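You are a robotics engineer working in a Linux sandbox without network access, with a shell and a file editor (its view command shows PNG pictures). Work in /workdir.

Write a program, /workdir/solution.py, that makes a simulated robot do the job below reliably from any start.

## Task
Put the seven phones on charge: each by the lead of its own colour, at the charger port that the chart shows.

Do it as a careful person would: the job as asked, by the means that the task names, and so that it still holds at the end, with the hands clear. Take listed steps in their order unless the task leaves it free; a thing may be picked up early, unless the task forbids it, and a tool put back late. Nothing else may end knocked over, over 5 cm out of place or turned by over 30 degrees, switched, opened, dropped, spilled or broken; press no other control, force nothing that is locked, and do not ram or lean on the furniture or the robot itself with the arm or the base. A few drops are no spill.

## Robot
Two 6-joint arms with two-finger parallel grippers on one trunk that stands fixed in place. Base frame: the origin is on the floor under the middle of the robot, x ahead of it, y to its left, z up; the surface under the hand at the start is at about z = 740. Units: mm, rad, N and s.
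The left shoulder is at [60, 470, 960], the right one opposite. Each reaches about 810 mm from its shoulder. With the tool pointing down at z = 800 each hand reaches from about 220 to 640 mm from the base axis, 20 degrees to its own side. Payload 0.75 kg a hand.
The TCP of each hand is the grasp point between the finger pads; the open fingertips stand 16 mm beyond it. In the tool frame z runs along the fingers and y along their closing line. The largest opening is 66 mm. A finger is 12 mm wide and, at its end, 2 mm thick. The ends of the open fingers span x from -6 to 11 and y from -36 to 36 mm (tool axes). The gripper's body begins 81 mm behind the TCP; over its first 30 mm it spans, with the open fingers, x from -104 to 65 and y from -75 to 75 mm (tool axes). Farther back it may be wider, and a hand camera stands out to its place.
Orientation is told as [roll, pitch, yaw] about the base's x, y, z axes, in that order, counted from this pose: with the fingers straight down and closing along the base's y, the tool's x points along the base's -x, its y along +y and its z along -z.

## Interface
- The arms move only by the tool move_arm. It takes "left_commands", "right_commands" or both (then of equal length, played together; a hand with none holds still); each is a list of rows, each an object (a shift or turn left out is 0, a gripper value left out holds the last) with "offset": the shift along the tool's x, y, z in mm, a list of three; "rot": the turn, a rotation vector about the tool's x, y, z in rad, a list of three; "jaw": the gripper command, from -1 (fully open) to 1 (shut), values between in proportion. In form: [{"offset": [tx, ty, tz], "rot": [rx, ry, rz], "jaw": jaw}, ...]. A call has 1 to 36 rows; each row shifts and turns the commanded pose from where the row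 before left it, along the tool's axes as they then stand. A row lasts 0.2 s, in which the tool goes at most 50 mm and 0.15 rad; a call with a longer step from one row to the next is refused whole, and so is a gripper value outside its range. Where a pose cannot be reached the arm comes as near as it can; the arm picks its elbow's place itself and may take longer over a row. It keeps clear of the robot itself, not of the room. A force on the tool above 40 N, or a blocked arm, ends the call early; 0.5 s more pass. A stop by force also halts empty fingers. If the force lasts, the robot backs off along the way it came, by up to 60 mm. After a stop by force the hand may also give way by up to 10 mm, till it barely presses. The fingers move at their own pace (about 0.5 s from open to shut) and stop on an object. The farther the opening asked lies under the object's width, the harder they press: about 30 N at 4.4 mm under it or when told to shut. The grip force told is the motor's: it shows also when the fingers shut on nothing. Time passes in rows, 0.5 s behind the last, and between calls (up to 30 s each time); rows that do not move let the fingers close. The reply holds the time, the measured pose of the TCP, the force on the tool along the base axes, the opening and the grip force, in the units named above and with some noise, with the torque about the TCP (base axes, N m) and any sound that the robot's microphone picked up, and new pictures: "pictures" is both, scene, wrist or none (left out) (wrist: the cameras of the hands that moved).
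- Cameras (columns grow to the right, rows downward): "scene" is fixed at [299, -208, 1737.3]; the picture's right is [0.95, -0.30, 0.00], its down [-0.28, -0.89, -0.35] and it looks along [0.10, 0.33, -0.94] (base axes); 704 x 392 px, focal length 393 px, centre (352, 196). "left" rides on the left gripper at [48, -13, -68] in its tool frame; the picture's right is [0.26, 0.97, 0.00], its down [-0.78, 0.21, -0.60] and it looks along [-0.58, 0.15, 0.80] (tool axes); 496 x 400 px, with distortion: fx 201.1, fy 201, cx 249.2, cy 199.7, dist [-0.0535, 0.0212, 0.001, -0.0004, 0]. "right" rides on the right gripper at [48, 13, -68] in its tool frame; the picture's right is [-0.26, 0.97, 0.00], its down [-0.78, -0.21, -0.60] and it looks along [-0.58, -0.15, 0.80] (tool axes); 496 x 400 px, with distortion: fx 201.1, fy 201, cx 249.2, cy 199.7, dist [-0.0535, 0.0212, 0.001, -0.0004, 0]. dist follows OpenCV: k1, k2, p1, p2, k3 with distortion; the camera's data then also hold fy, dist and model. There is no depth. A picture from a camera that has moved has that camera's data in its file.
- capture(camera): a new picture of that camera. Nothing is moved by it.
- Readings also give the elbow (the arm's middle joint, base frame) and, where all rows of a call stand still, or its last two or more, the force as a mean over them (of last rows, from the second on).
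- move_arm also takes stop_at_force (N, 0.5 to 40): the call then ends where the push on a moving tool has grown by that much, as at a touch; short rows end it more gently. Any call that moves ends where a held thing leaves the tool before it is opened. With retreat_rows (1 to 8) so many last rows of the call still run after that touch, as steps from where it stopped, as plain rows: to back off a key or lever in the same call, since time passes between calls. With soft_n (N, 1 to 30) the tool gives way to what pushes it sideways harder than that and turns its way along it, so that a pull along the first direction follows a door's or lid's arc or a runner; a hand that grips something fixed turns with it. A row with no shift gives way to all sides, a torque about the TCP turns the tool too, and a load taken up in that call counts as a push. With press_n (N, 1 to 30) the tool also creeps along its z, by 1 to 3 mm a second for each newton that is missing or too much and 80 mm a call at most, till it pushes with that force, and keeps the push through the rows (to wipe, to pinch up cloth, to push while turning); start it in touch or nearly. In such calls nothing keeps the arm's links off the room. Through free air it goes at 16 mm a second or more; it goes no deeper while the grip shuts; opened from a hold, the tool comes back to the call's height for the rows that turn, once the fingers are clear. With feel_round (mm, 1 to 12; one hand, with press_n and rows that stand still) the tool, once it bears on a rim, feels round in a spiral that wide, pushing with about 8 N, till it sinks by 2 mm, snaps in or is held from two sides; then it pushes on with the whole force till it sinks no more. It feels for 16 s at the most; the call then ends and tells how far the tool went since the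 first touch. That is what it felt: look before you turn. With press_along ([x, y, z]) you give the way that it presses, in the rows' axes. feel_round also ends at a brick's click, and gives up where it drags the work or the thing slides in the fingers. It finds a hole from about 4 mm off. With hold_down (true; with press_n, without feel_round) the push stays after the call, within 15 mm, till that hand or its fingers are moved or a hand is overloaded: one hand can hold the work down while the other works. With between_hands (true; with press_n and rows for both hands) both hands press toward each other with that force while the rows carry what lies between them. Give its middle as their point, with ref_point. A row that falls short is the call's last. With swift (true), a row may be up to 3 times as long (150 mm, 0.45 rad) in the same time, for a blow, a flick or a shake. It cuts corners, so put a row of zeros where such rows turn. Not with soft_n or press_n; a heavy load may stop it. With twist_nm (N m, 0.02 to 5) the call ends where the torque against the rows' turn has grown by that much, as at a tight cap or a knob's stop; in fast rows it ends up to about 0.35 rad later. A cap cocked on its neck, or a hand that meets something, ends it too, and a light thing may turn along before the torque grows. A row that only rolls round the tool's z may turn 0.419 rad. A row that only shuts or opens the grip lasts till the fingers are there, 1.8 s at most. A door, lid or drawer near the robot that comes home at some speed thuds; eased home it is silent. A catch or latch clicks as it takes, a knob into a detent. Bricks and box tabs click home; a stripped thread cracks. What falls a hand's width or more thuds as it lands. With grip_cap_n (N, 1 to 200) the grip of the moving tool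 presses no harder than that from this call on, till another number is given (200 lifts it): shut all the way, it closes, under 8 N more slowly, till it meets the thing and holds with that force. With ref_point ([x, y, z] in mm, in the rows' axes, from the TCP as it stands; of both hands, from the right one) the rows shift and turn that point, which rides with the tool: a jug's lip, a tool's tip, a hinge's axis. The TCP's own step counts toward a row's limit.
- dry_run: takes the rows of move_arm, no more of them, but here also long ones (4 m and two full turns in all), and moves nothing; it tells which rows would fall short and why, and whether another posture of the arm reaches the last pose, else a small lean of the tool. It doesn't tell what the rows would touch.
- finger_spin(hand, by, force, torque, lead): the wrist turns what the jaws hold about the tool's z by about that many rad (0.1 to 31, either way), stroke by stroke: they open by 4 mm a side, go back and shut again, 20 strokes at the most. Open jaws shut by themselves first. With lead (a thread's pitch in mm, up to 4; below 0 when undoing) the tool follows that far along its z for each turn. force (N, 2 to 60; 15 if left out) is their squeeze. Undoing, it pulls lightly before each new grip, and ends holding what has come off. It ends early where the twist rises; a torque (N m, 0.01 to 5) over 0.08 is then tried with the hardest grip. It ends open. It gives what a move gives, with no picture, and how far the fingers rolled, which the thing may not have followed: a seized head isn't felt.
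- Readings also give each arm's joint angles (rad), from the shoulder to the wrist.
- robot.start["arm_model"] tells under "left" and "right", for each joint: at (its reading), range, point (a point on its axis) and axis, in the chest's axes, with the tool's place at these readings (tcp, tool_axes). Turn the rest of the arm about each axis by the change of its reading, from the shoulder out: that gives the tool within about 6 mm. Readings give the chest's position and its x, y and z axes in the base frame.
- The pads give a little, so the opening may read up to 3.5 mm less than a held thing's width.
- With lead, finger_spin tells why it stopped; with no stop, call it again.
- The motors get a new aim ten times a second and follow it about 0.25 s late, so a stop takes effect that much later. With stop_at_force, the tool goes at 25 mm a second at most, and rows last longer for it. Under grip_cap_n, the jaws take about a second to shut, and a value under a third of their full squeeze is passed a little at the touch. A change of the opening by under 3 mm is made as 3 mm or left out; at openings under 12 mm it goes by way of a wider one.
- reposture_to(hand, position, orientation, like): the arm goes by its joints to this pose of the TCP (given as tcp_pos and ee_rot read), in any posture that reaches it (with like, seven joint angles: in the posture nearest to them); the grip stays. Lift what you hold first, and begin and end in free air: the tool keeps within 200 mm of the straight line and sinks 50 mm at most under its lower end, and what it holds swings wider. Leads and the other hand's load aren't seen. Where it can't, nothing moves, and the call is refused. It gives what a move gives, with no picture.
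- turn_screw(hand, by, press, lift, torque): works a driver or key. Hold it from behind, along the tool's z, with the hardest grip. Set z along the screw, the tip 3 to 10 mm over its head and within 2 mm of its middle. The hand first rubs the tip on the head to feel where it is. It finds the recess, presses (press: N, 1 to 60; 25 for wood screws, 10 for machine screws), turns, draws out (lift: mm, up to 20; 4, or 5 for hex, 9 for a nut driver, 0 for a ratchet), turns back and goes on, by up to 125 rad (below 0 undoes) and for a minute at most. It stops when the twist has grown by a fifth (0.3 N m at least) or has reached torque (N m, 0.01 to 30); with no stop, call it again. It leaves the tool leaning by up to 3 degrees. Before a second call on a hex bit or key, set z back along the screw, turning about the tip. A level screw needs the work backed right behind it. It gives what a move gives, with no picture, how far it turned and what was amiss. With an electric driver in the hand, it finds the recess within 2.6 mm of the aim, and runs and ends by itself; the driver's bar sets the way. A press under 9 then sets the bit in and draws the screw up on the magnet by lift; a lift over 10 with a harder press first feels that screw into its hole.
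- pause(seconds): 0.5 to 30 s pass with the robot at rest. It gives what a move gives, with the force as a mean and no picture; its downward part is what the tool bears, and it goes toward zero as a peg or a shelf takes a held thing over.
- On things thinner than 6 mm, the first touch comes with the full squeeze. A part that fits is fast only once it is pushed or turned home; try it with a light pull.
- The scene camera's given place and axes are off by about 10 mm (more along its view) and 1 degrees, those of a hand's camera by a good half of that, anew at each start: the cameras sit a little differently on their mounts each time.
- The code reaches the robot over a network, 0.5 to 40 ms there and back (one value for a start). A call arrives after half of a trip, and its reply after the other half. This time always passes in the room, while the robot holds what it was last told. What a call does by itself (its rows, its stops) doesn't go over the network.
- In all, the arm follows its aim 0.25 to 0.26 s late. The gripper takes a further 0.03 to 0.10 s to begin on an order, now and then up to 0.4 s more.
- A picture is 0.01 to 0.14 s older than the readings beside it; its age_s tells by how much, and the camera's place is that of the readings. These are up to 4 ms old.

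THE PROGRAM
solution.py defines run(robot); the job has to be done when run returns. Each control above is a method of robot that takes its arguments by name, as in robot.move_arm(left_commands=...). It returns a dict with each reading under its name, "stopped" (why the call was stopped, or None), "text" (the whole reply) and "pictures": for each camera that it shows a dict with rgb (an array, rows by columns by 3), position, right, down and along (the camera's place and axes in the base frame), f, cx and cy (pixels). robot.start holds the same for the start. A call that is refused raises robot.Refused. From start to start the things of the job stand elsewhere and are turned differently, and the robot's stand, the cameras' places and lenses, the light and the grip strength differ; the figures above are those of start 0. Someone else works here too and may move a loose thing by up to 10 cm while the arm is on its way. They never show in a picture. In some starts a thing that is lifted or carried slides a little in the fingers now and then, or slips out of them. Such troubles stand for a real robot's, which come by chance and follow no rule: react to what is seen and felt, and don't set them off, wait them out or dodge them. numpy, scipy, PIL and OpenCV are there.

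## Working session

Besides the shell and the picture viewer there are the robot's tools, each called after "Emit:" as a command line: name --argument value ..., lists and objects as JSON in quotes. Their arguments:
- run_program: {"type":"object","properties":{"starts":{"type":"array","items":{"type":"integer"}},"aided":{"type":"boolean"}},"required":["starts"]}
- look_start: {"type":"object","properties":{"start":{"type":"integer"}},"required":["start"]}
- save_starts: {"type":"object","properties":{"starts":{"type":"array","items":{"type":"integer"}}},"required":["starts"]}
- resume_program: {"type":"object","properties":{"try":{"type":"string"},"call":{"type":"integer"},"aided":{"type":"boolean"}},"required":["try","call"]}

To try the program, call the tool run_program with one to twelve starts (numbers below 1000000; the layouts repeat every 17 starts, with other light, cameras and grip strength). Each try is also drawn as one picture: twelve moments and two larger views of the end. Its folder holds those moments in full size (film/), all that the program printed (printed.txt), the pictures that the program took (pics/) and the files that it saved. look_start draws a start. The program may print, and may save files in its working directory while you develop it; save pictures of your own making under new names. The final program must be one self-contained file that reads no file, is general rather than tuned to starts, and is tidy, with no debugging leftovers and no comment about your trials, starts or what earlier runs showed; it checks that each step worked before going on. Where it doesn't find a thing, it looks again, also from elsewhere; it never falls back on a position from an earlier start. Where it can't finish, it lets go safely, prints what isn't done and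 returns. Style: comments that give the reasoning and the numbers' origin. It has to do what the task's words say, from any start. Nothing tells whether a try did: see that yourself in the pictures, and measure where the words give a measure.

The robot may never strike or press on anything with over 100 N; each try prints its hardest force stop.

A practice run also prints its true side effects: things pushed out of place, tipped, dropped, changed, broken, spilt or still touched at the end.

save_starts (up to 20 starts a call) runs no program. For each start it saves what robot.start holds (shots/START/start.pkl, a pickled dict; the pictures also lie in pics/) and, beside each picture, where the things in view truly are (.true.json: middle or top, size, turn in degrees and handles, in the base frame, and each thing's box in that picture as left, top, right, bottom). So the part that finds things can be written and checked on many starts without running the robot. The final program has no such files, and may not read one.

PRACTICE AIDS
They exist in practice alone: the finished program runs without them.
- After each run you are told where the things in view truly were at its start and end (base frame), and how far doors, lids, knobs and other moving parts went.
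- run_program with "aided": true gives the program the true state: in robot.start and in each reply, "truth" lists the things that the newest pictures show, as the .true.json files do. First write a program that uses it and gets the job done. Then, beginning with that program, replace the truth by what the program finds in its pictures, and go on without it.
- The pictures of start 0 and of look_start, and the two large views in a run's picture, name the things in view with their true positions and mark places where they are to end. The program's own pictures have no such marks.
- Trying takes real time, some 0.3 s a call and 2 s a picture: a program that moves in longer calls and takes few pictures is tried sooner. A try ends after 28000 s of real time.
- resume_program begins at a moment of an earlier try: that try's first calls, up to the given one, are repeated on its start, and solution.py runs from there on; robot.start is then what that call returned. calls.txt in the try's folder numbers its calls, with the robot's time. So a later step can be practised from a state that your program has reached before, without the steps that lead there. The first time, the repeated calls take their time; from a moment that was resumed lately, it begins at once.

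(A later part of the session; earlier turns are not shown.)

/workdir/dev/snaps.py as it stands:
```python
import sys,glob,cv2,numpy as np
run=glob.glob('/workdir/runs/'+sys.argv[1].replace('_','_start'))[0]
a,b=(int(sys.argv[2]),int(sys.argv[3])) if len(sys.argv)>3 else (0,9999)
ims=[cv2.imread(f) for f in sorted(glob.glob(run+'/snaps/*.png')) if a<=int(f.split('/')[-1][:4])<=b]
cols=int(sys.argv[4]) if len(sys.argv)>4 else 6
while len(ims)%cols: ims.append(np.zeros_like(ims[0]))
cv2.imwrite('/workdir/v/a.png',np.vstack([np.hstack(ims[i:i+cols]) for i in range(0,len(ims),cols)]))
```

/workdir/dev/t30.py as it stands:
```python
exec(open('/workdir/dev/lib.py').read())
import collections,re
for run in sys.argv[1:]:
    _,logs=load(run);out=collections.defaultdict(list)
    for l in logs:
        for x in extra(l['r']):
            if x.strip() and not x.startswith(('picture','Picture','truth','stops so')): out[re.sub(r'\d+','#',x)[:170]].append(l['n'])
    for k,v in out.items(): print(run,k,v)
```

Emit:
run_program --starts '[0,7,9,10,11,4,5,15,16,13,1,12]' --aided true

```text
start 0: the program ran to its end; ended at 1129 s after 637 calls; force stops 0; side effects: none; picture: runs/025_start0/film.png
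truly, at the start (base frame, mm): red lead middle [380.0, 347.0, 742.0]; wide red plug middle [493.0, 346.0, 744.0], turned -115.0 degrees; narrow red plug middle [472.0, 306.0, 744.0], turned -115.0 degrees; white lead middle [295.0, 398.0, 742.0]; wide white plug middle [402.0, 428.0, 744.0], turned -87.0 degrees; narrow white plug middle [402.0, 382.0, 744.0], turned -87.0 degrees; green lead middle [381.0, 35.0, 742.0]; wide green plug middle [484.0, 74.0, 744.0], turned -81.0 degrees; narrow green plug middle [489.0, 28.0, 744.0], turned -81.0 degrees; yellow lead middle [301.0, 229.0, 742.0]; wide yellow plug middle [411.0, 217.0, 744.0], turned -108.0 degrees; narrow yellow plug middle [394.0, 174.0, 744.0], turned -108.0 degrees; blue lead middle [283.0, -80.0, 742.0]; wide blue plug middle [388.0, -115.0, 744.0], turned -120.0 degrees; narrow blue plug middle [363.0, -153.0, 744.0], turned -120.0 degrees; purple lead middle [369.0, -70.0, 742.0]
truly, at the end (base frame, mm): red lead middle [452.0, 279.0, 762.0]; wide red plug middle [500.0, 182.0, 760.0], turned -91.0 degrees; narrow red plug middle [550.0, 342.0, 796.0], turned -89.0 degrees; white lead middle [441.0, 280.0, 764.0]; wide white plug middle [500.0, 228.0, 760.0], turned -90.0 degrees; narrow white plug middle [550.0, 258.0, 795.0], turned -90.0 degrees; green lead middle [448.0, 128.0, 759.0]; wide green plug middle [500.0, 44.0, 760.0], turned -92.0 degrees; narrow green plug middle [550.0, 174.0, 796.0], turned -88.0 degrees; yellow lead middle [429.0, 84.0, 763.0]; wide yellow plug middle [500.0, 136.0, 760.0], turned -90.0 degrees; narrow yellow plug middle [550.0, 90.0, 795.0], turned -89.0 degrees; blue lead middle [428.0, 29.0, 758.0]; wide blue plug middle [500.0, 90.0, 760.0],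 turned -89.0 degrees; narrow blue plug middle [550.0, 6.0, 795.0], turned -91.0 degrees; purple lead middle [428.0, -46.0, 761.0]
All seven phones are on charge.

start 7: the program ran to its end; ended at 1261 s after 718 calls; force stops 0; side effects: none; picture: runs/025_start7/film.png
truly, at the start (base frame, mm): red lead middle [273.0, 314.0, 742.0]; wide red plug middle [381.0, 294.0, 744.0], turned -113.0 degrees; narrow red plug middle [361.0, 252.0, 744.0], turned -113.0 degrees; white lead middle [389.0, 362.0, 742.0]; wide white plug middle [476.0, 430.0, 744.0], turned -64.0 degrees; narrow white plug middle [494.0, 388.0, 744.0], turned -64.0 degrees; green lead middle [348.0, 129.0, 742.0]; wide green plug middle [459.0, 124.0, 744.0], turned -104.0 degrees; narrow green plug middle [445.0, 80.0, 744.0], turned -104.0 degrees; yellow lead middle [264.0, 212.0, 743.0]; wide yellow plug middle [370.0, 177.0, 744.0], turned -120.0 degrees; narrow yellow plug middle [342.0, 139.0, 744.0], turned -119.0 degrees; blue lead middle [264.0, -111.0, 742.0]; wide blue plug middle [367.0, -72.0, 744.0], turned -81.0 degrees; narrow blue plug middle [371.0, -118.0, 744.0], turned -81.0 degrees; purple lead middle [333.0, -38.0, 742.0]
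truly, at the end (base frame, mm): red lead middle [448.0, 272.0, 761.0]; wide red plug middle [500.0, 182.0, 760.0], turned -90.0 degrees; narrow red plug middle [549.0, 340.0, 795.0], turned -83.0 degrees; white lead middle [442.0, 281.0, 765.0]; wide white plug middle [499.0, 228.0, 760.0], turned -90.0 degrees; narrow white plug middle [550.0, 258.0, 796.0], turned -90.0 degrees; green lead middle [444.0, 129.0, 760.0]; wide green plug middle [500.0, 44.0, 760.0], turned -91.0 degrees; narrow green plug middle [550.0, 174.0, 795.0], turned -90.0 degrees; yellow lead middle [429.0, 84.0, 764.0]; wide yellow plug middle [501.0, 136.0, 760.0], turned -90.0 degrees; narrow yellow plug middle [550.0, 90.0, 795.0], turned -90.0 degrees; blue lead middle [427.0, 31.0, 761.0]; wide blue plug middle [500.0, 90.0, 760.0], turned -90.0 degrees; narrow blue plug middle [550.0, 6.0, 795.0], turned -90.0 degrees; purple lead middle [431.0, -93.0, 763.0]
The narrow red plug: stopped in row 8 (left hand): the held thing left the tool; the commanded pose is now the measured one.
The narrow blue plug: the left hand cannot reach [ 10. -84.  75.].
The narrow blue plug: the left hand cannot reach [  5. -84.  68.].
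The narrow blue plug: neither it nor its cord lies where a hand can take it.
All seven phones are on charge.

start 9: the program ran to its end; ended at 1640 s after 983 calls; force stops 4, the hardest at 40 N; side effects: none; picture: runs/025_start9/film.png
truly, at the start (base frame, mm): red lead middle [283.0, 311.0, 742.0]; wide red plug middle [389.0, 282.0, 744.0], turned -117.0 degrees; narrow red plug middle [366.0, 242.0, 744.0], turned -117.0 degrees; white lead middle [397.0, 444.0, 742.0]; wide white plug middle [505.0, 420.0, 744.0], turned -114.0 degrees; narrow white plug middle [484.0, 379.0, 744.0], turned -114.0 degrees; green lead middle [298.0, 120.0, 743.0]; wide green plug middle [407.0, 99.0, 744.0], turned -113.0 degrees; narrow green plug middle [387.0, 58.0, 744.0], turned -113.0 degrees; yellow lead middle [340.0, 195.0, 742.0]; wide yellow plug middle [450.0, 206.0, 744.0], turned -97.0 degrees; narrow yellow plug middle [442.0, 160.0, 744.0], turned -97.0 degrees; blue lead middle [382.0, -2.0, 742.0]; wide blue plug middle [483.0, -45.0, 744.0], turned -125.0 degrees; narrow blue plug middle [455.0, -81.0, 744.0], turned -125.0 degrees; purple lead middle [367.0, 114.0, 742.0]
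truly, at the end (base frame, mm): red lead middle [447.0, 274.0, 762.0]; wide red plug middle [500.0, 182.0, 760.0], turned -90.0 degrees; narrow red plug middle [549.0, 341.0, 795.0], turned -88.0 degrees; white lead middle [442.0, 282.0, 765.0]; wide white plug middle [500.0, 228.0, 760.0], turned -91.0 degrees; narrow white plug middle [550.0, 258.0, 796.0], turned -90.0 degrees; green lead middle [450.0, 129.0, 758.0]; wide green plug middle [500.0, 44.0, 760.0], turned -91.0 degrees; narrow green plug middle [550.0, 174.0, 796.0], turned -91.0 degrees; yellow lead middle [430.0, 85.0, 763.0]; wide yellow plug middle [500.0, 136.0, 760.0], turned -90.0 degrees; narrow yellow plug middle [550.0, 90.0, 795.0], turned -90.0 degrees; blue lead middle [427.0, 30.0, 760.0]; wide blue plug middle [500.0, 90.0, 760.0], turned -90.0 degrees; narrow blue plug middle [550.0, 6.0, 795.0], turned -90.0 degrees; purple lead middle [440.0, -109.0, 762.0]
The wide purple plug: the plug does not go in.
All seven phones are on charge.

start 10: the program ran to its end; ended at 1297 s after 750 calls; force stops 3, the hardest at 40 N; side effects: none; picture: runs/025_start10/film.png
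truly, at the start (base frame, mm): red lead middle [363.0, 332.0, 742.0]; wide red plug middle [473.0, 332.0, 744.0], turned -102.0 degrees; narrow red plug middle [461.0, 288.0, 744.0], turned -102.0 degrees; white lead middle [427.0, 419.0, 742.0]; narrow white plug middle [533.0, 400.0, 744.0], turned -88.0 degrees; green lead middle [367.0, 113.0, 742.0]; wide green plug middle [476.0, 96.0, 744.0], turned -111.0 degrees; narrow green plug middle [458.0, 54.0, 744.0], turned -111.0 degrees; yellow lead middle [350.0, 248.0, 742.0]; wide yellow plug middle [455.0, 215.0, 744.0], turned -120.0 degrees; narrow yellow plug middle [430.0, 176.0, 744.0], turned -120.0 degrees; blue lead middle [367.0, -112.0, 742.0]; wide blue plug middle [476.0, -101.0, 744.0], turned -97.0 degrees; narrow blue plug middle [469.0, -146.0, 744.0], turned -97.0 degrees; purple lead middle [355.0, -32.0, 742.0]; wide purple plug middle [461.0, 0.0, 744.0], turned -85.0 degrees
truly, at the end (base frame, mm): red lead middle [448.0, 275.0, 761.0]; wide red plug middle [500.0, 182.0, 760.0], turned -91.0 degrees; narrow red plug middle [550.0, 342.0, 795.0], turned -90.0 degrees; white lead middle [442.0, 282.0, 763.0]; wide white plug middle [500.0, 228.0, 760.0], turned -91.0 degrees; narrow white plug middle [550.0, 258.0, 795.0], turned -91.0 degrees; green lead middle [449.0, 128.0, 759.0]; wide green plug middle [500.0, 44.0, 760.0], turned -91.0 degrees; narrow green plug middle [550.0, 174.0, 796.0], turned -88.0 degrees; yellow lead middle [429.0, 85.0, 762.0]; wide yellow plug middle [500.0, 136.0, 760.0], turned -90.0 degrees; narrow yellow plug middle [550.0, 90.0, 795.0], turned -90.0 degrees; blue lead middle [428.0, 33.0, 760.0]; wide blue plug middle [500.0, 90.0, 760.0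], turned -90.0 degrees; narrow blue plug middle [550.0, 6.0, 795.0], turned -92.0 degrees; purple lead middle [431.0, -94.0, 761.0]
All seven phones are on charge.

start 11: the program ran to its end; ended at 1300 s after 740 calls; force stops 2, the hardest at 40 N; side effects: none; picture: runs/025_start11/film.png
truly, at the start (base frame, mm): red lead middle [245.0, 255.0, 742.0]; wide red plug middle [320.0, 335.0, 744.0], turned -56.0 degrees; narrow red plug middle [345.0, 295.0, 744.0], turned -56.0 degrees; white lead middle [344.0, 435.0, 742.0]; wide white plug middle [423.0, 512.0, 744.0], turned -58.0 degrees; narrow white plug middle [446.0, 472.0, 744.0], turned -58.0 degrees; green lead middle [325.0, 171.0, 742.0]; wide green plug middle [436.0, 166.0, 744.0], turned -105.0 degrees; narrow green plug middle [422.0, 122.0, 744.0], turned -105.0 degrees; yellow lead middle [367.0, 298.0, 744.0]; wide yellow plug middle [461.0, 263.0, 744.0], turned -123.0 degrees; narrow yellow plug middle [433.0, 226.0, 744.0], turned -123.0 degrees; blue lead middle [352.0, -109.0, 742.0]; wide blue plug middle [433.0, -35.0, 744.0], turned -60.0 degrees; narrow blue plug middle [454.0, -76.0, 744.0], turned -60.0 degrees; purple lead middle [358.0, 58.0, 742.0]
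truly, at the end (base frame, mm): red lead middle [448.0, 325.0, 762.0]; wide red plug middle [500.0, 232.0, 760.0], turned -90.0 degrees; narrow red plug middle [550.0, 392.0, 796.0], turned -89.0 degrees; white lead middle [441.0, 331.0, 764.0]; wide white plug middle [499.0, 279.0, 760.0], turned -92.0 degrees; narrow white plug middle [550.0, 308.0, 796.0], turned -90.0 degrees; green lead middle [444.0, 176.0, 755.0]; wide green plug middle [500.0, 94.0, 760.0], turned -91.0 degrees; narrow green plug middle [549.0, 222.0, 795.0], turned -81.0 degrees; yellow lead middle [433.0, 150.0, 761.0]; wide yellow plug middle [500.0, 186.0, 760.0], turned -90.0 degrees; narrow yellow plug middle [550.0, 140.0, 795.0], turned -90.0 degrees; blue lead middle [428.0, 80.0, 759.0]; wide blue plug middle [500.0, 140.0, 760.0], turned -89.0 degrees; narrow blue plug middle [550.0, 57.0, 795.0], turned -95.0 degrees; purple lead middle [432.0, -44.0, 761.0]
All seven phones are on charge.

start 4: the program ran to its end; ended at 2028 s after 1219 calls; force stops 12, the hardest at 40 N; side effects: none; picture: runs/025_start4/film.png
truly, at the start (base frame, mm): red lead middle [314.0, 288.0, 744.0]; wide red plug middle [409.0, 346.0, 745.0], turned -72.0 degrees; narrow red plug middle [423.0, 297.0, 744.0], turned -71.0 degrees; white lead middle [276.0, 388.0, 742.0]; wide white plug middle [347.0, 472.0, 744.0], turned -53.0 degrees; narrow white plug middle [374.0, 434.0, 744.0], turned -53.0 degrees; green lead middle [391.0, 71.0, 743.0]; wide green plug middle [470.0, 147.0, 744.0], turned -59.0 degrees; narrow green plug middle [492.0, 107.0, 744.0], turned -60.0 degrees; yellow lead middle [369.0, 282.0, 742.0]; wide yellow plug middle [471.0, 241.0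, 744.0], turned -123.0 degrees; narrow yellow plug middle [444.0, 203.0, 744.0], turned -124.0 degrees; blue lead middle [285.0, -118.0, 742.0]; wide blue plug middle [370.0, -48.0, 744.0], turned -62.0 degrees; narrow blue plug middle [389.0, -89.0, 744.0], turned -62.0 degrees; purple lead middle [362.0, 37.0, 743.0]
truly, at the end (base frame, mm): red lead middle [447.0, 325.0, 762.0]; wide red plug middle [500.0, 232.0, 760.0], turned -91.0 degrees; narrow red plug middle [550.0, 391.0, 795.0], turned -89.0 degrees; white lead middle [442.0, 331.0, 765.0]; wide white plug middle [500.0, 278.0, 760.0], turned -92.0 degrees; narrow white plug middle [550.0, 308.0, 796.0], turned -91.0 degrees; green lead middle [487.0, 151.0, 757.0]; wide green plug middle [499.0, 93.0, 759.0], turned -86.0 degrees; narrow green plug middle [550.0, 223.0, 795.0], turned -88.0 degrees; yellow lead middle [443.0, 124.0, 778.0]; wide yellow plug middle [499.0, 185.0, 760.0], turned -87.0 degrees; narrow yellow plug middle [550.0, 140.0, 795.0], turned -91.0 degrees; blue lead middle [430.0, 82.0, 758.0]; wide blue plug middle [500.0, 140.0, 760.0], turned -91.0 degrees; narrow blue plug middle [550.0, 57.0, 796.0], turned -95.0 degrees; purple lead middle [490.0, 54.0, 769.0]
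The narrow green plug: the fingers are too far forward for the plug to go home.
The wide purple plug: the plug does not go in.
The wide purple plug: the plug does not go in.
All seven phones are on charge.

start 5: the program ran to its end; ended at 1709 s after 926 calls; force stops 1, the hardest at 40 N; side effects: none; picture: runs/025_start5/film.png
truly, at the start (base frame, mm): red lead middle [407.0, 319.0, 744.0]; wide red plug middle [498.0, 376.0, 744.0], turned -103.0 degrees; narrow red plug middle [486.0, 332.0, 744.0], turned -103.0 degrees; white lead middle [320.0, 286.0, 742.0]; wide white plug middle [417.0, 340.0, 744.0], turned -73.0 degrees; narrow white plug middle [428.0, 295.0, 744.0], turned -73.0 degrees; green lead middle [277.0, 87.0, 742.0]; wide green plug middle [387.0, 96.0, 744.0], turned -97.0 degrees; narrow green plug middle [378.0, 51.0, 744.0], turned -97.0 degrees; yellow lead middle [279.0, 150.0, 742.0]; wide yellow plug middle [386.0, 176.0, 744.0], turned -88.0 degrees; narrow yellow plug middle [385.0, 130.0, 744.0], turned -88.0 degrees; blue lead middle [376.0, -104.0, 742.0]; wide blue plug middle [481.0, -72.0, 744.0], turned -85.0 degrees; narrow blue plug middle [483.0, -118.0, 744.0], turned -85.0 degrees; purple lead middle [407.0, 50.0, 742.0]
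truly, at the end (base frame, mm): red lead middle [447.0, 261.0, 764.0]; wide red plug middle [500.0, 182.0, 760.0], turned -90.0 degrees; narrow red plug middle [550.0, 342.0, 795.0], turned -91.0 degrees; white lead middle [449.0, 201.0, 758.0]; wide white plug middle [500.0, 228.0, 760.0], turned -90.0 degrees; narrow white plug middle [550.0, 258.0, 795.0], turned -89.0 degrees; green lead middle [442.0, 125.0, 763.0]; wide green plug middle [500.0, 44.0, 760.0], turned -91.0 degrees; narrow green plug middle [550.0, 173.0, 796.0], turned -86.0 degrees; yellow lead middle [435.0, 81.0, 759.0]; wide yellow plug middle [500.0, 136.0, 760.0], turned -90.0 degrees; narrow yellow plug middle [550.0, 90.0, 795.0], turned -90.0 degrees; blue lead middle [428.0, 25.0, 759.0]; wide blue plug middle [500.0, 89.0, 760.0], turned -87.0 degrees; narrow blue plug middle [550.0, 6.0, 795.0], turned -92.0 degrees; purple lead middle [455.0, -108.0, 759.0]
The wide purple plug: the left hand stopped short.
The wide purple plug: the left hand stopped short.
The wide red plug: stopped in row 4 (left hand): the held thing left the tool; the commanded pose is now the measured one.
The wide red plug: stopped in row 7 (left hand): the force on the tool changed by as much as was asked; the commanded pose now lies on the row's line, as far along as the tool got.
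All seven phones are on charge.

start 15: the program ran to its end; ended at 1296 s after 700 calls; force stops 0; side effects: none; picture: runs/025_start15/film.png
truly, at the start (base frame, mm): red lead middle [384.0, 207.0, 742.0]; wide red plug middle [481.0, 257.0, 744.0], turned -75.0 degrees; narrow red plug middle [491.0, 212.0, 744.0], turned -75.0 degrees; white lead middle [396.0, 467.0, 742.0]; wide white plug middle [502.0, 434.0, 744.0], turned -120.0 degrees; narrow white plug middle [477.0, 395.0, 744.0], turned -120.0 degrees; green lead middle [384.0, 98.0, 744.0]; wide green plug middle [487.0, 132.0, 744.0], turned -85.0 degrees; narrow green plug middle [492.0, 87.0, 744.0], turned -86.0 degrees; yellow lead middle [301.0, 98.0, 744.0]; wide yellow plug middle [405.0, 138.0, 744.0], turned -83.0 degrees; narrow yellow plug middle [408.0, 91.0, 744.0], turned -79.0 degrees; blue lead middle [392.0, -180.0, 742.0]; wide blue plug middle [477.0, -134.0, 744.0], turned -54.0 degrees; narrow blue plug middle [503.0, -172.0, 744.0], turned -54.0 degrees; purple lead middle [364.0, 53.0, 743.0]
truly, at the end (base frame, mm): red lead middle [448.0, 274.0, 762.0]; wide red plug middle [500.0, 182.0, 760.0], turned -90.0 degrees; narrow red plug middle [550.0, 341.0, 796.0], turned -86.0 degrees; white lead middle [441.0, 281.0, 764.0]; wide white plug middle [500.0, 228.0, 760.0], turned -92.0 degrees; narrow white plug middle [550.0, 258.0, 795.0], turned -90.0 degrees; green lead middle [470.0, 89.0, 759.0]; wide green plug middle [500.0, 45.0, 760.0], turned 87.0 degrees; narrow green plug middle [550.0, 173.0, 795.0], turned 94.0 degrees; yellow lead middle [457.0, 93.0, 763.0]; wide yellow plug middle [500.0, 136.0, 760.0], turned -90.0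 degrees; narrow yellow plug middle [550.0, 90.0, 796.0], turned -91.0 degrees; blue lead middle [425.0, 44.0, 767.0]; wide blue plug middle [500.0, 90.0, 760.0], turned -90.0 degrees; narrow blue plug middle [550.0, 7.0, 795.0], turned -93.0 degrees; purple lead middle [457.0, -21.0, 760.0]
All seven phones are on charge.

start 16: the program ran to its end; ended at 1407 s after 786 calls; force stops 0; side effects: none; picture: runs/025_start16/film.png
truly, at the start (base frame, mm): red lead middle [271.0, 316.0, 742.0]; wide red plug middle [377.0, 289.0, 744.0], turned -116.0 degrees; narrow red plug middle [355.0, 249.0, 744.0], turned -116.0 degrees; white lead middle [343.0, 397.0, 742.0]; wide white plug middle [453.0, 386.0, 744.0], turned -108.0 degrees; narrow white plug middle [437.0, 343.0, 744.0], turned -108.0 degrees; green lead middle [375.0, 106.0, 742.0]; wide green plug middle [483.0, 126.0, 744.0], turned -91.0 degrees; narrow green plug middle [479.0, 80.0, 744.0], turned -91.0 degrees; yellow lead middle [253.0, 164.0, 742.0]; wide yellow plug middle [357.0, 198.0, 744.0], turned -84.0 degrees; narrow yellow plug middle [360.0, 152.0, 744.0], turned -84.0 degrees; blue lead middle [346.0, -158.0, 742.0]; wide blue plug middle [435.0, -94.0, 744.0], turned -66.0 degrees; narrow blue plug middle [451.0, -137.0, 744.0], turned -66.0 degrees; purple lead middle [298.0, -48.0, 742.0]
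truly, at the end (base frame, mm): red lead middle [454.0, 281.0, 760.0]; wide red plug middle [500.0, 182.0, 759.0], turned -91.0 degrees; narrow red plug middle [550.0, 342.0, 795.0], turned -89.0 degrees; white lead middle [450.0, 291.0, 766.0]; wide white plug middle [500.0, 228.0, 760.0], turned -91.0 degrees; narrow white plug middle [550.0, 258.0, 795.0], turned -91.0 degrees; green lead middle [444.0, 129.0, 759.0]; wide green plug middle [500.0, 44.0, 760.0], turned -91.0 degrees; narrow green plug middle [550.0, 174.0, 795.0], turned -90.0 degrees; yellow lead middle [429.0, 85.0, 763.0]; wide yellow plug middle [500.0, 136.0, 759.0], turned -90.0 degrees; narrow yellow plug middle [550.0, 90.0, 795.0], turned -90.0 degrees; blue lead middle [427.0, 29.0, 761.0]; wide blue plug middle [500.0, 90.0, 760.0], turned -90.0 degrees; narrow blue plug middle [550.0, 6.0, 795.0], turned -89.0 degrees; purple lead middle [431.0, -94.0, 763.0]
The narrow white plug: the fingers are too far forward for the plug to go home.
All seven phones are on charge.

start 13: the program ran to its end; ended at 3124 s after 1578 calls; force stops 3, the hardest at 40 N; side effects: none; picture: runs/025_start13/film.png
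truly, at the start (base frame, mm): red lead middle [375.0, 221.0, 742.0]; wide red plug middle [468.0, 280.0, 744.0], turned -70.0 degrees; narrow red plug middle [482.0, 236.0, 744.0], turned -70.0 degrees; white lead middle [438.0, 304.0, 742.0]; wide white plug middle [530.0, 364.0, 744.0], turned -68.0 degrees; narrow white plug middle [545.0, 320.0, 744.0], turned -68.0 degrees; green lead middle [381.0, 18.0, 742.0]; wide green plug middle [481.0, 56.0, 744.0], turned -84.0 degrees; narrow green plug middle [492.0, 11.0, 744.0], turned -81.0 degrees; yellow lead middle [308.0, 117.0, 742.0]; wide yellow plug middle [391.0, 189.0, 744.0], turned -61.0 degrees; narrow yellow plug middle [412.0, 148.0, 744.0], turned -61.0 degrees; blue lead middle [287.0, -60.0, 742.0]; wide blue plug middle [394.0, -69.0, 744.0], turned -107.0 degrees; narrow blue plug middle [383.0, -113.0, 744.0], turned -109.0 degrees; purple lead middle [285.0, 23.0, 744.0]
truly, at the end (base frame, mm): red lead middle [447.0, 287.0, 759.0]; wide red plug middle [500.0, 182.0, 760.0], turned -90.0 degrees; narrow red plug middle [549.0, 344.0, 795.0], turned -100.0 degrees; white lead middle [443.0, 232.0, 771.0]; wide white plug middle [500.0, 228.0, 760.0], turned -90.0 degrees; narrow white plug middle [550.0, 257.0, 795.0], turned 92.0 degrees; green lead middle [451.0, 59.0, 763.0]; wide green plug middle [500.0, 44.0, 760.0], turned -90.0 degrees; narrow green plug middle [547.0, 168.0, 793.0], turned -66.0 degrees; yellow lead middle [456.0, 58.0, 765.0]; wide yellow plug middle [500.0, 136.0, 760.0], turned -88.0 degrees; narrow yellow plug middle [550.0, 90.0, 795.0], turned -89.0 degrees; blue lead middle [445.0, 3.0, 760.0]; wide blue plug middle [500.0, 90.0, 760.0], turned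 -89.0 degrees; narrow blue plug middle [550.0, 6.0, 795.0], turned -88.0 degrees; purple lead middle [466.0, -33.0, 762.0]
The narrow red plug: stopped in row 18 (left hand): the force on the tool passed its limit at 40 N (the readings are from after the stop); the commanded pose is now the measured one.
The wide white plug: neither it nor its cord lies where a hand can take it.
The wide white plug: neither it nor its cord lies where a hand can take it.
The wide white plug: neither it nor its cord lies where a hand can take it.
The wide white plug: the left hand cannot reach [-43. 241.  34.].
The narrow green plug: the fingers are 2.4 mm apart, which is not the plug's width.
The wide purple plug: the fingers shut on something else than the plug alone.
The wide purple plug: the right hand cannot reach [ -44. -129.   27.].
The wide purple plug: stopped in row 11 (left hand): the held thing left the tool; the commanded pose is now the measured one.
The narrow blue plug: the fingers are too far forward for the plug to go home.
The wide purple plug: the fingers are 8.1 mm apart, which is not the plug's width.
The wide purple plug: the fingers are 8.1 mm apart, which is not the plug's width.
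The wide purple plug: the fingers are 8.1 mm apart, which is not the plug's width.
The wide purple plug: the fingers are 8.1 mm apart, which is not the plug's width.
The wide purple plug: the fingers are 8.1 mm apart, which is not the plug's width.
The wide purple plug: the fingers are 8.1 mm apart, which is not the plug's width.
The wide purple plug: the plug is not to be seen.
The wide purple plug: the plug is not to be seen.
The wide purple plug: the fingers are 8.1 mm apart, which is not the plug's width.
The wide purple plug: the fingers shut on something else than the plug alone.
All seven phones are on charge.

start 1: the program ran to its end; ended at 1269 s after 709 calls; force stops 0; side effects: none; picture: runs/025_start1/film.png
truly, at the start (base frame, mm): red lead middle [412.0, 334.0, 744.0]; wide red plug middle [520.0, 365.0, 744.0], turned -104.0 degrees; narrow red plug middle [506.0, 321.0, 744.0], turned -105.0 degrees; white lead middle [333.0, 344.0, 742.0]; wide white plug middle [427.0, 403.0, 744.0], turned -70.0 degrees; narrow white plug middle [440.0, 359.0, 744.0], turned -70.0 degrees; green lead middle [287.0, 57.0, 742.0]; wide green plug middle [388.0, 100.0, 744.0], turned -80.0 degrees; narrow green plug middle [395.0, 54.0, 744.0], turned -80.0 degrees; yellow lead middle [304.0, 218.0, 742.0]; wide yellow plug middle [412.0, 239.0, 744.0], turned -91.0 degrees; narrow yellow plug middle [409.0, 193.0, 744.0], turned -91.0 degrees; blue lead middle [276.0, -42.0, 742.0]; wide blue plug middle [379.0, -81.0, 744.0], turned -123.0 degrees; narrow blue plug middle [352.0, -118.0, 744.0], turned -123.0 degrees; purple lead middle [371.0, 59.0, 746.0]
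truly, at the end (base frame, mm): red lead middle [451.0, 273.0, 762.0]; wide red plug middle [500.0, 182.0, 760.0], turned -91.0 degrees; narrow red plug middle [550.0, 342.0, 796.0], turned -88.0 degrees; white lead middle [442.0, 281.0, 764.0]; wide white plug middle [500.0, 228.0, 760.0], turned -90.0 degrees; narrow white plug middle [550.0, 258.0, 796.0], turned -90.0 degrees; green lead middle [447.0, 130.0, 759.0]; wide green plug middle [500.0, 45.0, 760.0], turned -94.0 degrees; narrow green plug middle [550.0, 174.0, 796.0], turned -90.0 degrees; yellow lead middle [429.0, 86.0, 763.0]; wide yellow plug middle [500.0, 136.0, 760.0], turned -90.0 degrees; narrow yellow plug middle [550.0, 90.0, 795.0], turned -88.0 degrees; blue lead middle [427.0, 28.0, 759.0]; wide blue plug middle [500.0, 90.0, 760.0], turned -89.0 degrees; narrow blue plug middle [550.0, 7.0, 795.0], turned -93.0 degrees; purple lead middle [433.0, -81.0, 763.0]
All seven phones are on charge.

start 12: the program ran to its end; ended at 1322 s after 739 calls; force stops 0; side effects: none; picture: runs/025_start12/film.png
truly, at the start (base frame, mm): red lead middle [252.0, 260.0, 742.0]; wide red plug middle [359.0, 284.0, 744.0], turned -90.0 degrees; narrow red plug middle [357.0, 238.0, 744.0], turned -90.0 degrees; white lead middle [333.0, 421.0, 742.0]; wide white plug middle [443.0, 435.0, 744.0], turned -95.0 degrees; narrow white plug middle [436.0, 390.0, 744.0], turned -95.0 degrees; green lead middle [275.0, 135.0, 742.0]; wide green plug middle [380.0, 170.0, 744.0], turned -84.0 degrees; narrow green plug middle [383.0, 124.0, 744.0], turned -84.0 degrees; yellow lead middle [371.0, 187.0, 743.0]; wide yellow plug middle [474.0, 221.0, 744.0], turned -84.0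 degrees; narrow yellow plug middle [477.0, 175.0, 744.0], turned -84.0 degrees; blue lead middle [298.0, -40.0, 743.0]; wide blue plug middle [408.0, -37.0, 745.0], turned -98.0 degrees; narrow blue plug middle [398.0, -80.0, 744.0], turned -101.0 degrees; purple lead middle [338.0, 11.0, 743.0]
truly, at the end (base frame, mm): red lead middle [444.0, 325.0, 767.0]; wide red plug middle [500.0, 232.0, 760.0], turned -90.0 degrees; narrow red plug middle [550.0, 391.0, 796.0], turned -87.0 degrees; white lead middle [444.0, 333.0, 763.0]; wide white plug middle [500.0, 278.0, 760.0], turned -91.0 degrees; narrow white plug middle [550.0, 308.0, 796.0], turned -91.0 degrees; green lead middle [442.0, 178.0, 766.0]; wide green plug middle [500.0, 94.0, 760.0], turned -90.0 degrees; narrow green plug middle [550.0, 223.0, 795.0], turned -88.0 degrees; yellow lead middle [434.0, 151.0, 754.0]; wide yellow plug middle [500.0, 186.0, 760.0], turned -90.0 degrees; narrow yellow plug middle [550.0, 140.0, 795.0], turned -91.0 degrees; blue lead middle [434.0, 78.0, 758.0]; wide blue plug middle [500.0, 140.0, 760.0], turned -90.0 degrees; narrow blue plug middle [550.0, 56.0, 796.0], turned -91.0 degrees; purple lead middle [430.0, -44.0, 763.0]
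All seven phones are on charge.
```

```bash
cd /workdir && mkdir -p old/src_025 && cp src/*.py old/src_025/ && python dev/sum.py 025 2>&1 | tail -40; cat dev/sum.py | head -30
```

```text
025_0 | 29ROOM:yn~ 47ROOM:gn~ 65gw 99gn | 143bw 187bn | 233yn 267yw | 309rw 347rn | 392ww 428wn | 469pw 505pn | 548ow 584on |

025_1 | 29ROOM:bn~ 46ROOM:bw~ 63pn 100pw | 146ROOM:yn~ 164ROOM:gn~ 182gw 217gn 234gn 251gn | 295bw 329bn | 374yn 409yw | 454rw 495rn | 544ww 580wn | 624ow 658on |

025_10 | 35ROOM:yn~ 53ROOM:gn~ 70gw 104gn | 147ROOM:bn~ 164ROOM:bw~ 181pn 214pw | 257bw 292bn 309bn | 370yn 464yw | 510rw 546rn | 591ww 624wn | 667ow 701on |

025_11 | 28ROOM:bn~ 45ROOM:bw~ 67pn 101pw | 169ROOM:yn~ 187ROOM:gn~ 204gw 237gn | 277bw 310bn | 353yn 386yw | 430ROOM:rn~ 448rw 482rn | 530ww 566wn | 609ow~ 626ow 663on |

025_12 | 28ww 63wn | 104ROOM:bn~ 121ROOM:bw~ 140pn 176pw | 221ROOM:gn~ 242yn 275yw | 319ROOM:rn~ 337rw 372rn | 417gw 433gw 466gn | 508bw 544bn 560bn | 604ow~ 621ow 658on |

025_13 | 39ROOM:rw~ 56ROOM:rn! 58ROOM:rn~ 75ww 117wn | 161rw 196rn 218rn 233rn | 274ww! 283ww! 288TUG:ww! 289ww 309ww! 325ww 340ww 376wn 397wn | 444ROOM:yw~ 462ROOM:yn~ 479ROOM:gn~ 498gw 532gn! | 591ROOM:bn~ 613ROOM:bw~ 630pn~ 655pn 702pw 723pw~ 741pw 757pw! 771pw~ 802pw! 827TUG:pw! | 850bw 885bn! 907bn | 975yn 1011yw | 1057ow 1093on | 1136pw~ 1154pw! 1186pw! 1205TUG:pw 1219pw! 1236pw! 1266TUG:pw | 1289pw~ 1319pw! 1353pw! 1386TUG:pw 1399pw! 1412TUG:pw 1426pw! | 1448pw! 1480pw 1496pw! 1508TUG:pw 1522pw |

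025_15 | 29ROOM:rn~ 48rw 83rn | 132ww 168wn | 212ROOM:bw~ 229pn 263pw~ 282pw 300pw | 345gw 379gn | 418ROOM:yn~ 436yw 476yn | 519bw~ 536bw 570bn | 617ow 652on |

025_16 | 29ROOM:wn~ 47rw 82rn | 128ww 163wn 183wn! 212wn | 253gw 287gn | 328ROOM:bn~ 345ROOM:bw~ 362pn 397pw | 439ROOM:bw~ 456ow 490on | 536bw 570bn 587bn | 630yn 665yw | 707ww 737ww |

025_4 | 28ROOM:yw~ 46ROOM:yn~ 64ROOM:gn~ 82gw 116gn! 151gn | 224rw 261rn | 307ww 340wn | 406ROOM:bn~ 423ROOM:pn 424pw~ 447pw! 626pw! 791TUG:pw 804pw 842pn~ 861pn | 904bw~ 921bw 957bn | 1001ROOM:yn~ 1019yw 1070yn | 1114ow~ 1131ow 1168on |

025_5 | 29ROOM:pn~ 47ROOM:gn~ 64bw~ 82bw 116bn | 162ROOM:ww~ 180ROOM:wn~ 197rw 232rn | 280ROOM:wn~ 298ww 332wn | 377pn 412pw 427pw! 443pw! 444TUG:pw 464pw | 506bn | 552ROOM:gw~ 571yn 605yw 620yw | 663gw 696gn | 742ow 778on | 830rw! 843rw! 858TUG:rw 871rw |

025_7 | 29rw 65rn! 77rn | 119ROOM:bn~ 136pn 170pw | 214gw 247gn | 289bw~ 306bw 341bn! 362bn! 429TUG:bn! 431bn | 474yn 509yw | 554ww 590wn | 635ow 668on |

025_9 | 35ROOM:bn~ 52ROOM:bw~ 70pn~ 89pn 125pw~ 143pw! 336pw | 379ROOM:yn~ 397gn 441gw | 485bw 520bn | 564yn 599yw | 642rw 679rn | 784ww 821wn | 867ow 903on |

import sys,glob
for name in sys.argv[1:]:
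  for run in sorted(glob.glob('/workdir/runs/'+name.replace('_','_start')+('' if '_' in name else '*'))):
    out=[]
    for l in open(run+'/notes.txt'):
        w=l.split()
        if len(w)<3: continue
        if w[1]=='=====':
            if w[2]=='survey': out.append('|')
            elif w[2] in('room','tug'): out.append(f'{w[0][1:]}{w[2].upper()}:{w[3][0]}{w[4][0]}')
            else: out.append(f'{w[0][1:]}{w[2][0]}{w[3][0]}')
        elif w[1]=='shift': out[-1]+='~'
        elif w[1]=='TROUBLE': out[-1]+='!'
    print(run.split('/')[-1].replace('start',''),' '.join(out));print()
```

```bash
cd /workdir && for s in 0 7 9 10 11 4 5 15 16 13 1 12; do echo "== $s"; grep -E "sitting" runs/025_start$s/notes.txt | tail -16 | cut -c1-110 | grep -E "purple|orange"; done
```

```text
== 0
#620   sitting orange narrow 0.88 [ 0.18 -0.12 -0.32 -0.45 -1.12 -0.83] None
#621   sitting purple narrow 0.90 [-1.24  0.17  0.47  0.34  0.99  0.79] None
#622   sitting purple wide 0.76 [-0.11  0.06  0.52  0.55 -0.21  1.2 ] ([500.0, -48.0, 760.0] -89.00 91)
#623   sitting orange wide 0.98 [-0.66 -0.07  0.3  -0.07  1.09  2.23] None
== 7
#703   sitting orange narrow 0.93 [-0.18 -0.24 -0.21 -0.21  0.53 -0.34] None
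#704   sitting purple narrow 0.99 [-0.33  0.09  0.06  0.51  1.98  0.13] None
#705   sitting purple wide 0.95 [-0.63  0.07 -0.1   0.34  1.08 -0.32] None
#706   sitting orange wide 0.90 [-0.64 -0.01  0.2   0.74  0.13  2.1 ] None
== 9
#968   sitting orange narrow 0.93 [-0.41  0.17 -0.   -0.87  5.3   0.33] None
#969   sitting purple narrow 0.90 [-0.97 -0.11  0.32  0.26  1.21  2.13] None
#970   sitting purple wide 0.95 [-1.14 -0.29  0.08  1.02  0.56  3.74] None
#971   sitting orange wide 0.94 [-0.44 -0.    0.22  0.85 -0.42  1.64] None
== 10
#735   sitting orange narrow 0.96 [-0.2  -0.21  0.02 -0.14  2.19  0.26] None
#736   sitting purple narrow 0.96 [-0.75 -0.07  0.19  0.3   0.99  1.93] None
#737   sitting purple wide 0.74 [ 0.1  -0.07  0.35  1.41  1.89 -0.07] ([500.0, -48.0, 760.0] -90.00 90)
#738   sitting orange wide 0.99 [-0.5  -0.22  0.09  0.63  0.21  1.74] None
== 11
#725   sitting orange narrow 0.90 [-0.51  0.25  0.26 -0.62  4.81  0.81] None
#726   sitting purple narrow 0.87 [-1.02  0.09  0.36  0.58  0.3   1.37] None
#727   sitting purple wide 0.99 [-0.33 -0.19  0.17 -0.42  0.5  -1.12] None
#729   sitting orange wide 0.96 [-0.59 -0.14  0.13  0.75 -1.43  0.75] None
== 4
#1204   sitting orange narrow 0.97 [-0.41  0.04  0.1  -0.79  4.8   1.34] None
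#1205   sitting purple narrow 0.96 [-1.1   0.44  0.31 -0.9   0.59 -6.43] None
#1206   sitting purple wide 0.91 [-0.88  0.2  -0.01  1.44  0.74 -3.33] None
#1208   sitting orange wide 0.85 [-0.81 -0.37  0.49 -0.18 -0.42  0.77] None
== 5
#910   sitting orange narrow 0.93 [-0.05  0.2  -0.39  0.19 -0.5  -0.26] None
#911   sitting purple narrow 0.79 [0.94 0.29 0.54 0.65 2.91 0.82] None
#912   sitting purple wide 0.70 [-0.71 -0.06  0.05 -0.61  0.27 -0.67] None
#913   sitting orange wide 0.99 [-0.29 -0.15  0.06  0.5  -1.98  2.09] None
== 15
#685   sitting orange narrow 0.96 [-0.28 -0.17  0.08 -0.27  4.43 -0.  ] None
#686   sitting purple narrow 0.91 [-0.72  0.18  0.21  0.47  1.43 -0.55] None
#687   sitting purple wide 0.90 [-0.8   0.16  0.18  0.25  1.11 -1.63] None
#688   sitting orange wide 0.88 [-1.   -0.39  0.27  0.2   1.44  3.62] None
== 16
#771   sitting orange narrow 0.96 [ 0.02 -0.14 -0.44 -0.35  0.38 -1.75] None
#772   sitting purple narrow 0.91 [-1.35  0.15  0.53  0.03  1.38  0.55] None
#773   sitting purple wide 0.90 [-0.79 -0.24 -0.29  0.03  3.06 -1.43] None
#774   sitting orange wide 0.70 [-0.85 -0.2   0.34 -0.82  1.65  1.35] None
== 13
#1561   sitting orange narrow 0.71 [-1.45  0.09  0.37 -0.87  3.78 -3.7 ] None
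#1562   sitting purple narrow 0.82 [-2.34 -0.03  0.56 -0.38  2.62 -0.99] None
#1563   sitting purple wide 0.65 [-0.86 -0.14  0.42  1.21  0.35  1.3 ] None
#1564   sitting orange wide 0.73 [-0.94 -0.23  0.34 -1.32  1.82  3.55] None
== 1
#693   sitting orange narrow 0.93 [ 0.17  0.1  -0.27 -0.21 -0.08 -0.54] None
#694   sitting purple narrow 0.94 [-1.17 -0.12  0.4   0.8   0.76  1.9 ] None
#695   sitting purple wide 0.96 [-1.37  0.33  0.41 -0.64  1.49 -3.78] None
#696   sitting orange wide 0.96 [-0.34 -0.04  0.09  1.07 -1.2   1.7 ] None
== 12
#722   sitting orange narrow 0.85 [-0.83 -0.04  0.36 -0.33  5.26 -0.24] None
#723   sitting purple narrow 0.87 [-2.34 -0.32  0.36  0.13  1.7   2.13] None
#724   sitting purple wide 0.96 [-0.61  0.11  0.34  0.81 -0.11 -0.29] None
#726   sitting orange wide 0.95 [-1.02 -0.21  0.18  0.21  2.7   0.23] None
```

```bash
cd /workdir && grep -E "sitting|UNSEAT|=====  *survey" runs/025_start13/notes.txt | tail -24 | cut -c1-150; python dev/t30.py 025_13 | cut -c1-200 | tail -40
```

```text
#582 ===== survey 118.35
#841 ===== survey 185.92
#966 ===== survey 197.55
#1048 ===== survey 206.04
#1126 ===== survey 214.87
#1280 ===== survey 240.97
#1439 ===== survey 270.79
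#1560 ===== survey 285.58
#1561   sitting orange narrow 0.71 [-1.45  0.09  0.37 -0.87  3.78 -3.7 ] None
#1562   sitting purple narrow 0.82 [-2.34 -0.03  0.56 -0.38  2.62 -0.99] None
#1563   sitting purple wide 0.65 [-0.86 -0.14  0.42  1.21  0.35  1.3 ] None
#1564   sitting orange wide 0.73 [-0.94 -0.23  0.34 -1.32  1.82  3.55] None
#1565   sitting blue narrow 0.88 [-2.34  0.03  0.4   1.95  1.73  2.72] ([550.0, 6.0, 795.0] -88.00 91)
#1567   sitting green wide 0.83 [-1.13 -0.22  0.14 -0.02  1.04 -0.37] ([500.0, 44.0, 760.0] -90.00 92)
#1568   sitting yellow narrow 1.00 [-0.78 -0.15  0.41  0.04  1.47  0.58] ([550.0, 90.0, 795.0] -89.00 91)
#1569   sitting blue wide 0.77 [-0.29 -0.06  0.16 -0.29  1.19  1.46] ([500.0, 90.0, 760.0] -89.00 90)
#1570   sitting yellow wide 0.82 [-1.01  0.13  0.21  0.64 -0.34  2.7 ] ([500.0, 136.0, 760.0] -88.00 90)
#1571   sitting green narrow 0.29 [-3.27 -2.79  0.11  0.68 -0.37  3.77] ([547.0, 168.0, 793.0] -66.00 100)
#1572   sitting green narrow 0.14 [-0.62  0.18 -0.03  0.11 -0.03 -0.41] ([547.0, 168.0, 793.0] -66.00 100)
#1573   sitting green narrow 0.18 [-3.51 -2.75 -0.61 -0.65 -0.69  5.48] ([547.0, 168.0, 793.0] -66.00 100)
#1574   sitting red wide 0.77 [-0.47 -0.58  0.28  0.32 -0.42 -0.98] ([500.0, 182.0, 760.0] -90.00 90)
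#1575   sitting white wide 0.98 [-0.5  -0.   -0.25 -0.03 -1.7  -0.36] ([500.0, 228.0, 760.0] -90.00 91)
#1576   sitting white narrow 0.83 [-0.56 -0.16 -0.05 -0.63  0.2   1.81] ([550.0, 257.0, 795.0] 92.00 92)
#1577   sitting red narrow 0.97 [-1.66  0.62  0.18 -0.11  0.02 -9.82] ([549.0, 344.0, 795.0] -100.00 92)
025_13 stopped in row # (left hand): the force on the tool passed its limit at # N (the readings are from after the stop); the commanded pose is now the measured one [57, 941]
025_13 heard: snap [113, 149, 192, 262, 372, 431, 528, 580, 698, 881, 962, 1007, 1044, 1089, 1123, 1556]
025_13 heard: pop [210, 301]
025_13 stopped in row # (left hand): the held thing left the tool; the commanded pose is now the measured one [838]
025_13 stopped in row # (right hand): the force on the tool passed its limit at # N (the readings are from after the stop); the commanded pose is now the measured one [1556]
```

View /workdir/runs/025_start13/film.png

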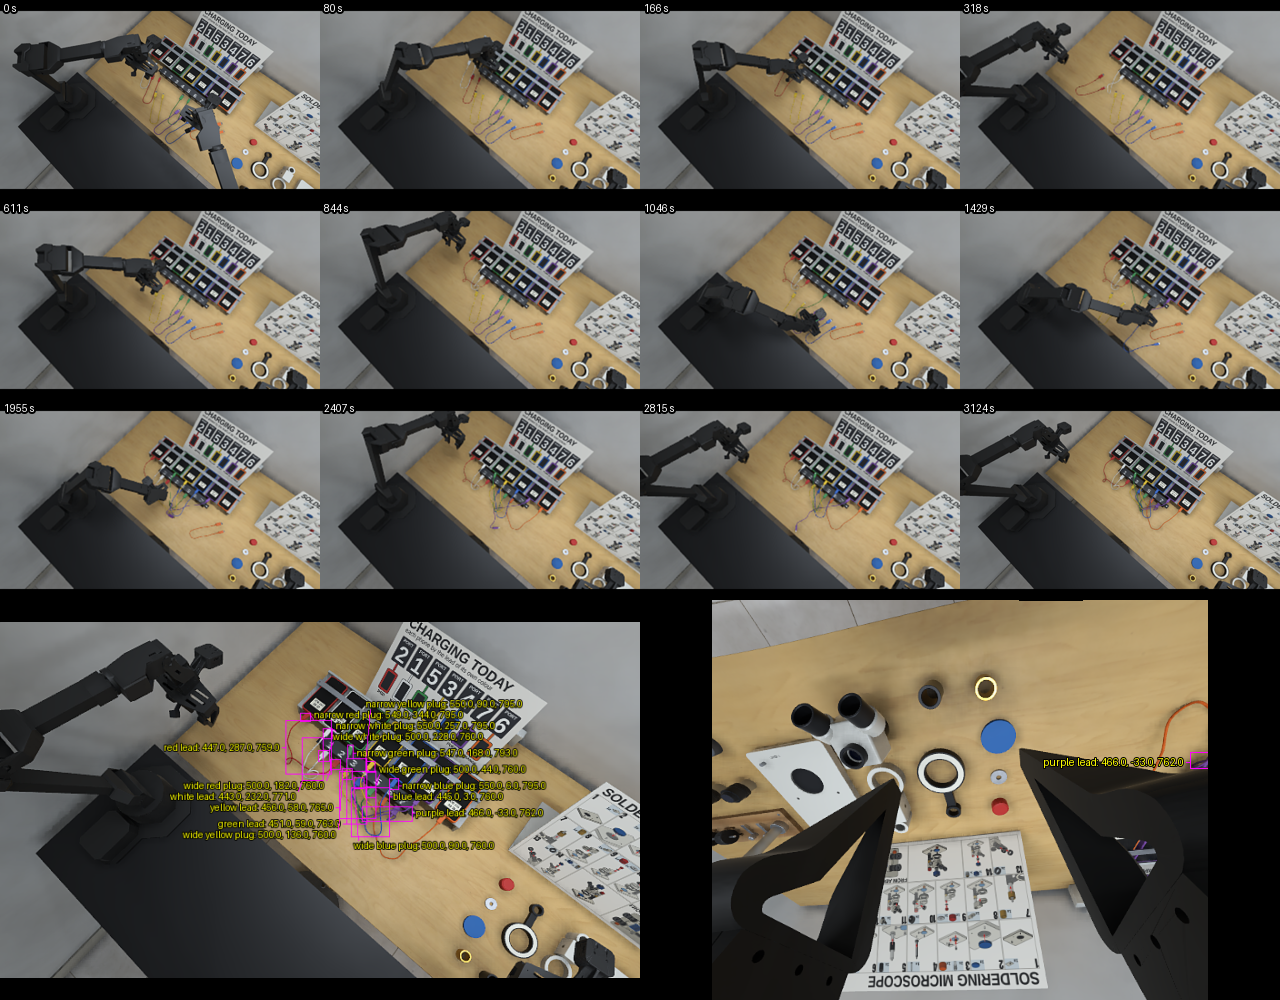

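```bash
cd /workdir && python dev/snaps.py 025_13 1561 1577 6; cat dev/t46.py; grep -n "def shows" -A22 src/c_plugs.py; grep -n "def overspill" -A14 src/c_plugs.py
```

```text
# seating check on the recorded review pictures
exec(open('/workdir/dev/lib.py').read())
import re
out=[]
for run in sys.argv[1:]:
    start,logs=load(run);d=glob.glob('runs/'+run.replace('_','_start'))[0]
    js=sorted((int(f.split('job')[-1][:-4]),f) for f in glob.glob(d+'/job*.pkl'))
    for l in open(d+'/notes.txt'):
        m=re.match(r'#(\d+)\s+sitting (\w+) (\w+)',l)
        if not m: continue
        n=int(m[1]);job=Job(Fake(start));load_job(job,[f for k,f in js if k<=n][-1]);r=logs[n-1]['r'];side=list(r['pictures'])[0];arm=job.arms[side=='right'];arm.q=None;arm.read(r)
        rgb(r['pictures'][side]);p=arm.picture();arm.doubt[16:,16:]=np.diag(arm.LOCAL**2);arm.doubt[:16,16:]=0;arm.doubt[16:,:16]=0;arm.state[16:]=0;arm.locate(p)
        e=End(m[2],WIDE if m[3]=='wide' else NARROW)
        out.append(dict(run=run,n=n,c=m[2],k=m[3],cam=(arm.camera.R,arm.camera.p),mouth=job.mouths[e],data={k:v for k,v in r['pictures'][side].items() if k!='rgb'},wood=arm.wood,fingers=np.packbits(p.fingers),truth=tru(r,'%s %s plug'%(m[3],m[2]))))
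pickle.dump(out,open('dev/sit.pkl','wb'));print(len(out))
172:def shows(picture, camera, colour, plug, pose):
173-    """Whether the plug's colour fills most of what should show of its top."""
174-    top = np.mgrid[2 - plug.length:-2:10j, -4:4:5j, 3:4].reshape(3, -1).T
175-    uv = picture.pixels(camera.inv()(pose(top)))
176-    uv = uv[picture.inside(uv) & (sample(picture.fingers, uv) == 0)]
177-    return len(uv) > 0 and (sample(likeness(picture, colour), uv) > 0).mean() > 0.4
178-
179-
180-def spot_plugs(picture, camera, colour, kinds, around, level, covered):
181-    """Plugs of this colour within 170 mm of `around`, best first, on the table or the charger's top."""
182-    low = around - 170
183-    x, y = np.mgrid[:340, :340]
184-    ground = np.stack([x + low[0], y + low[1], np.full(x.shape, level + 4.0)], -1)
185-    # Flatter than 20 degrees, or from afar, a plug is too few pixels to judge.
186-    uv, seen = table_view(picture, camera, ground, steep=0.33)
187-    seen &= sample(covered, uv) == 0
188-    if level:
189-        seen &= (ground[..., 0] > -25) & (abs(ground[..., 1]) < CHARGER_HALF + 15)
190-    like = np.pad(sample(likeness(picture, colour), uv) * seen, 70)
191-    # Cords are 4 mm thick and vanish under this opening; bodies do not.
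192-    lumps = cv2.morphologyEx((like > 0).astype(np.uint8), cv2.MORPH_OPEN, cv2.getStructuringElement(2, (9, 9)))
193-    sightings = []
194-    for _ in range(8):
126:def overspill(picture, camera, colour, plug, pose):
127-    """Along what part of the outline the colour goes on outside it, as when one face passes for the body."""
128-    eye = pose.inv() @ camera
129-    uv, inward, _ = plug_outline(plug, eye.p).project(picture, eye)
130-    return (sample(likeness(picture, colour), uv - 3 * inward) > 0).mean()
131-
132-
133-class Sighting(namedtuple("Sighting", "score plug pose")):
134-    @property
135-    def middle(self):
136-        return self.pose(-self.plug.length / 2 * X)
137-
138-
139-def match_body(patch, colour, slant):
140-    """Score and pose of a plug's middle in a top view of likeness, 1 px to the mm, about its centre."""
```

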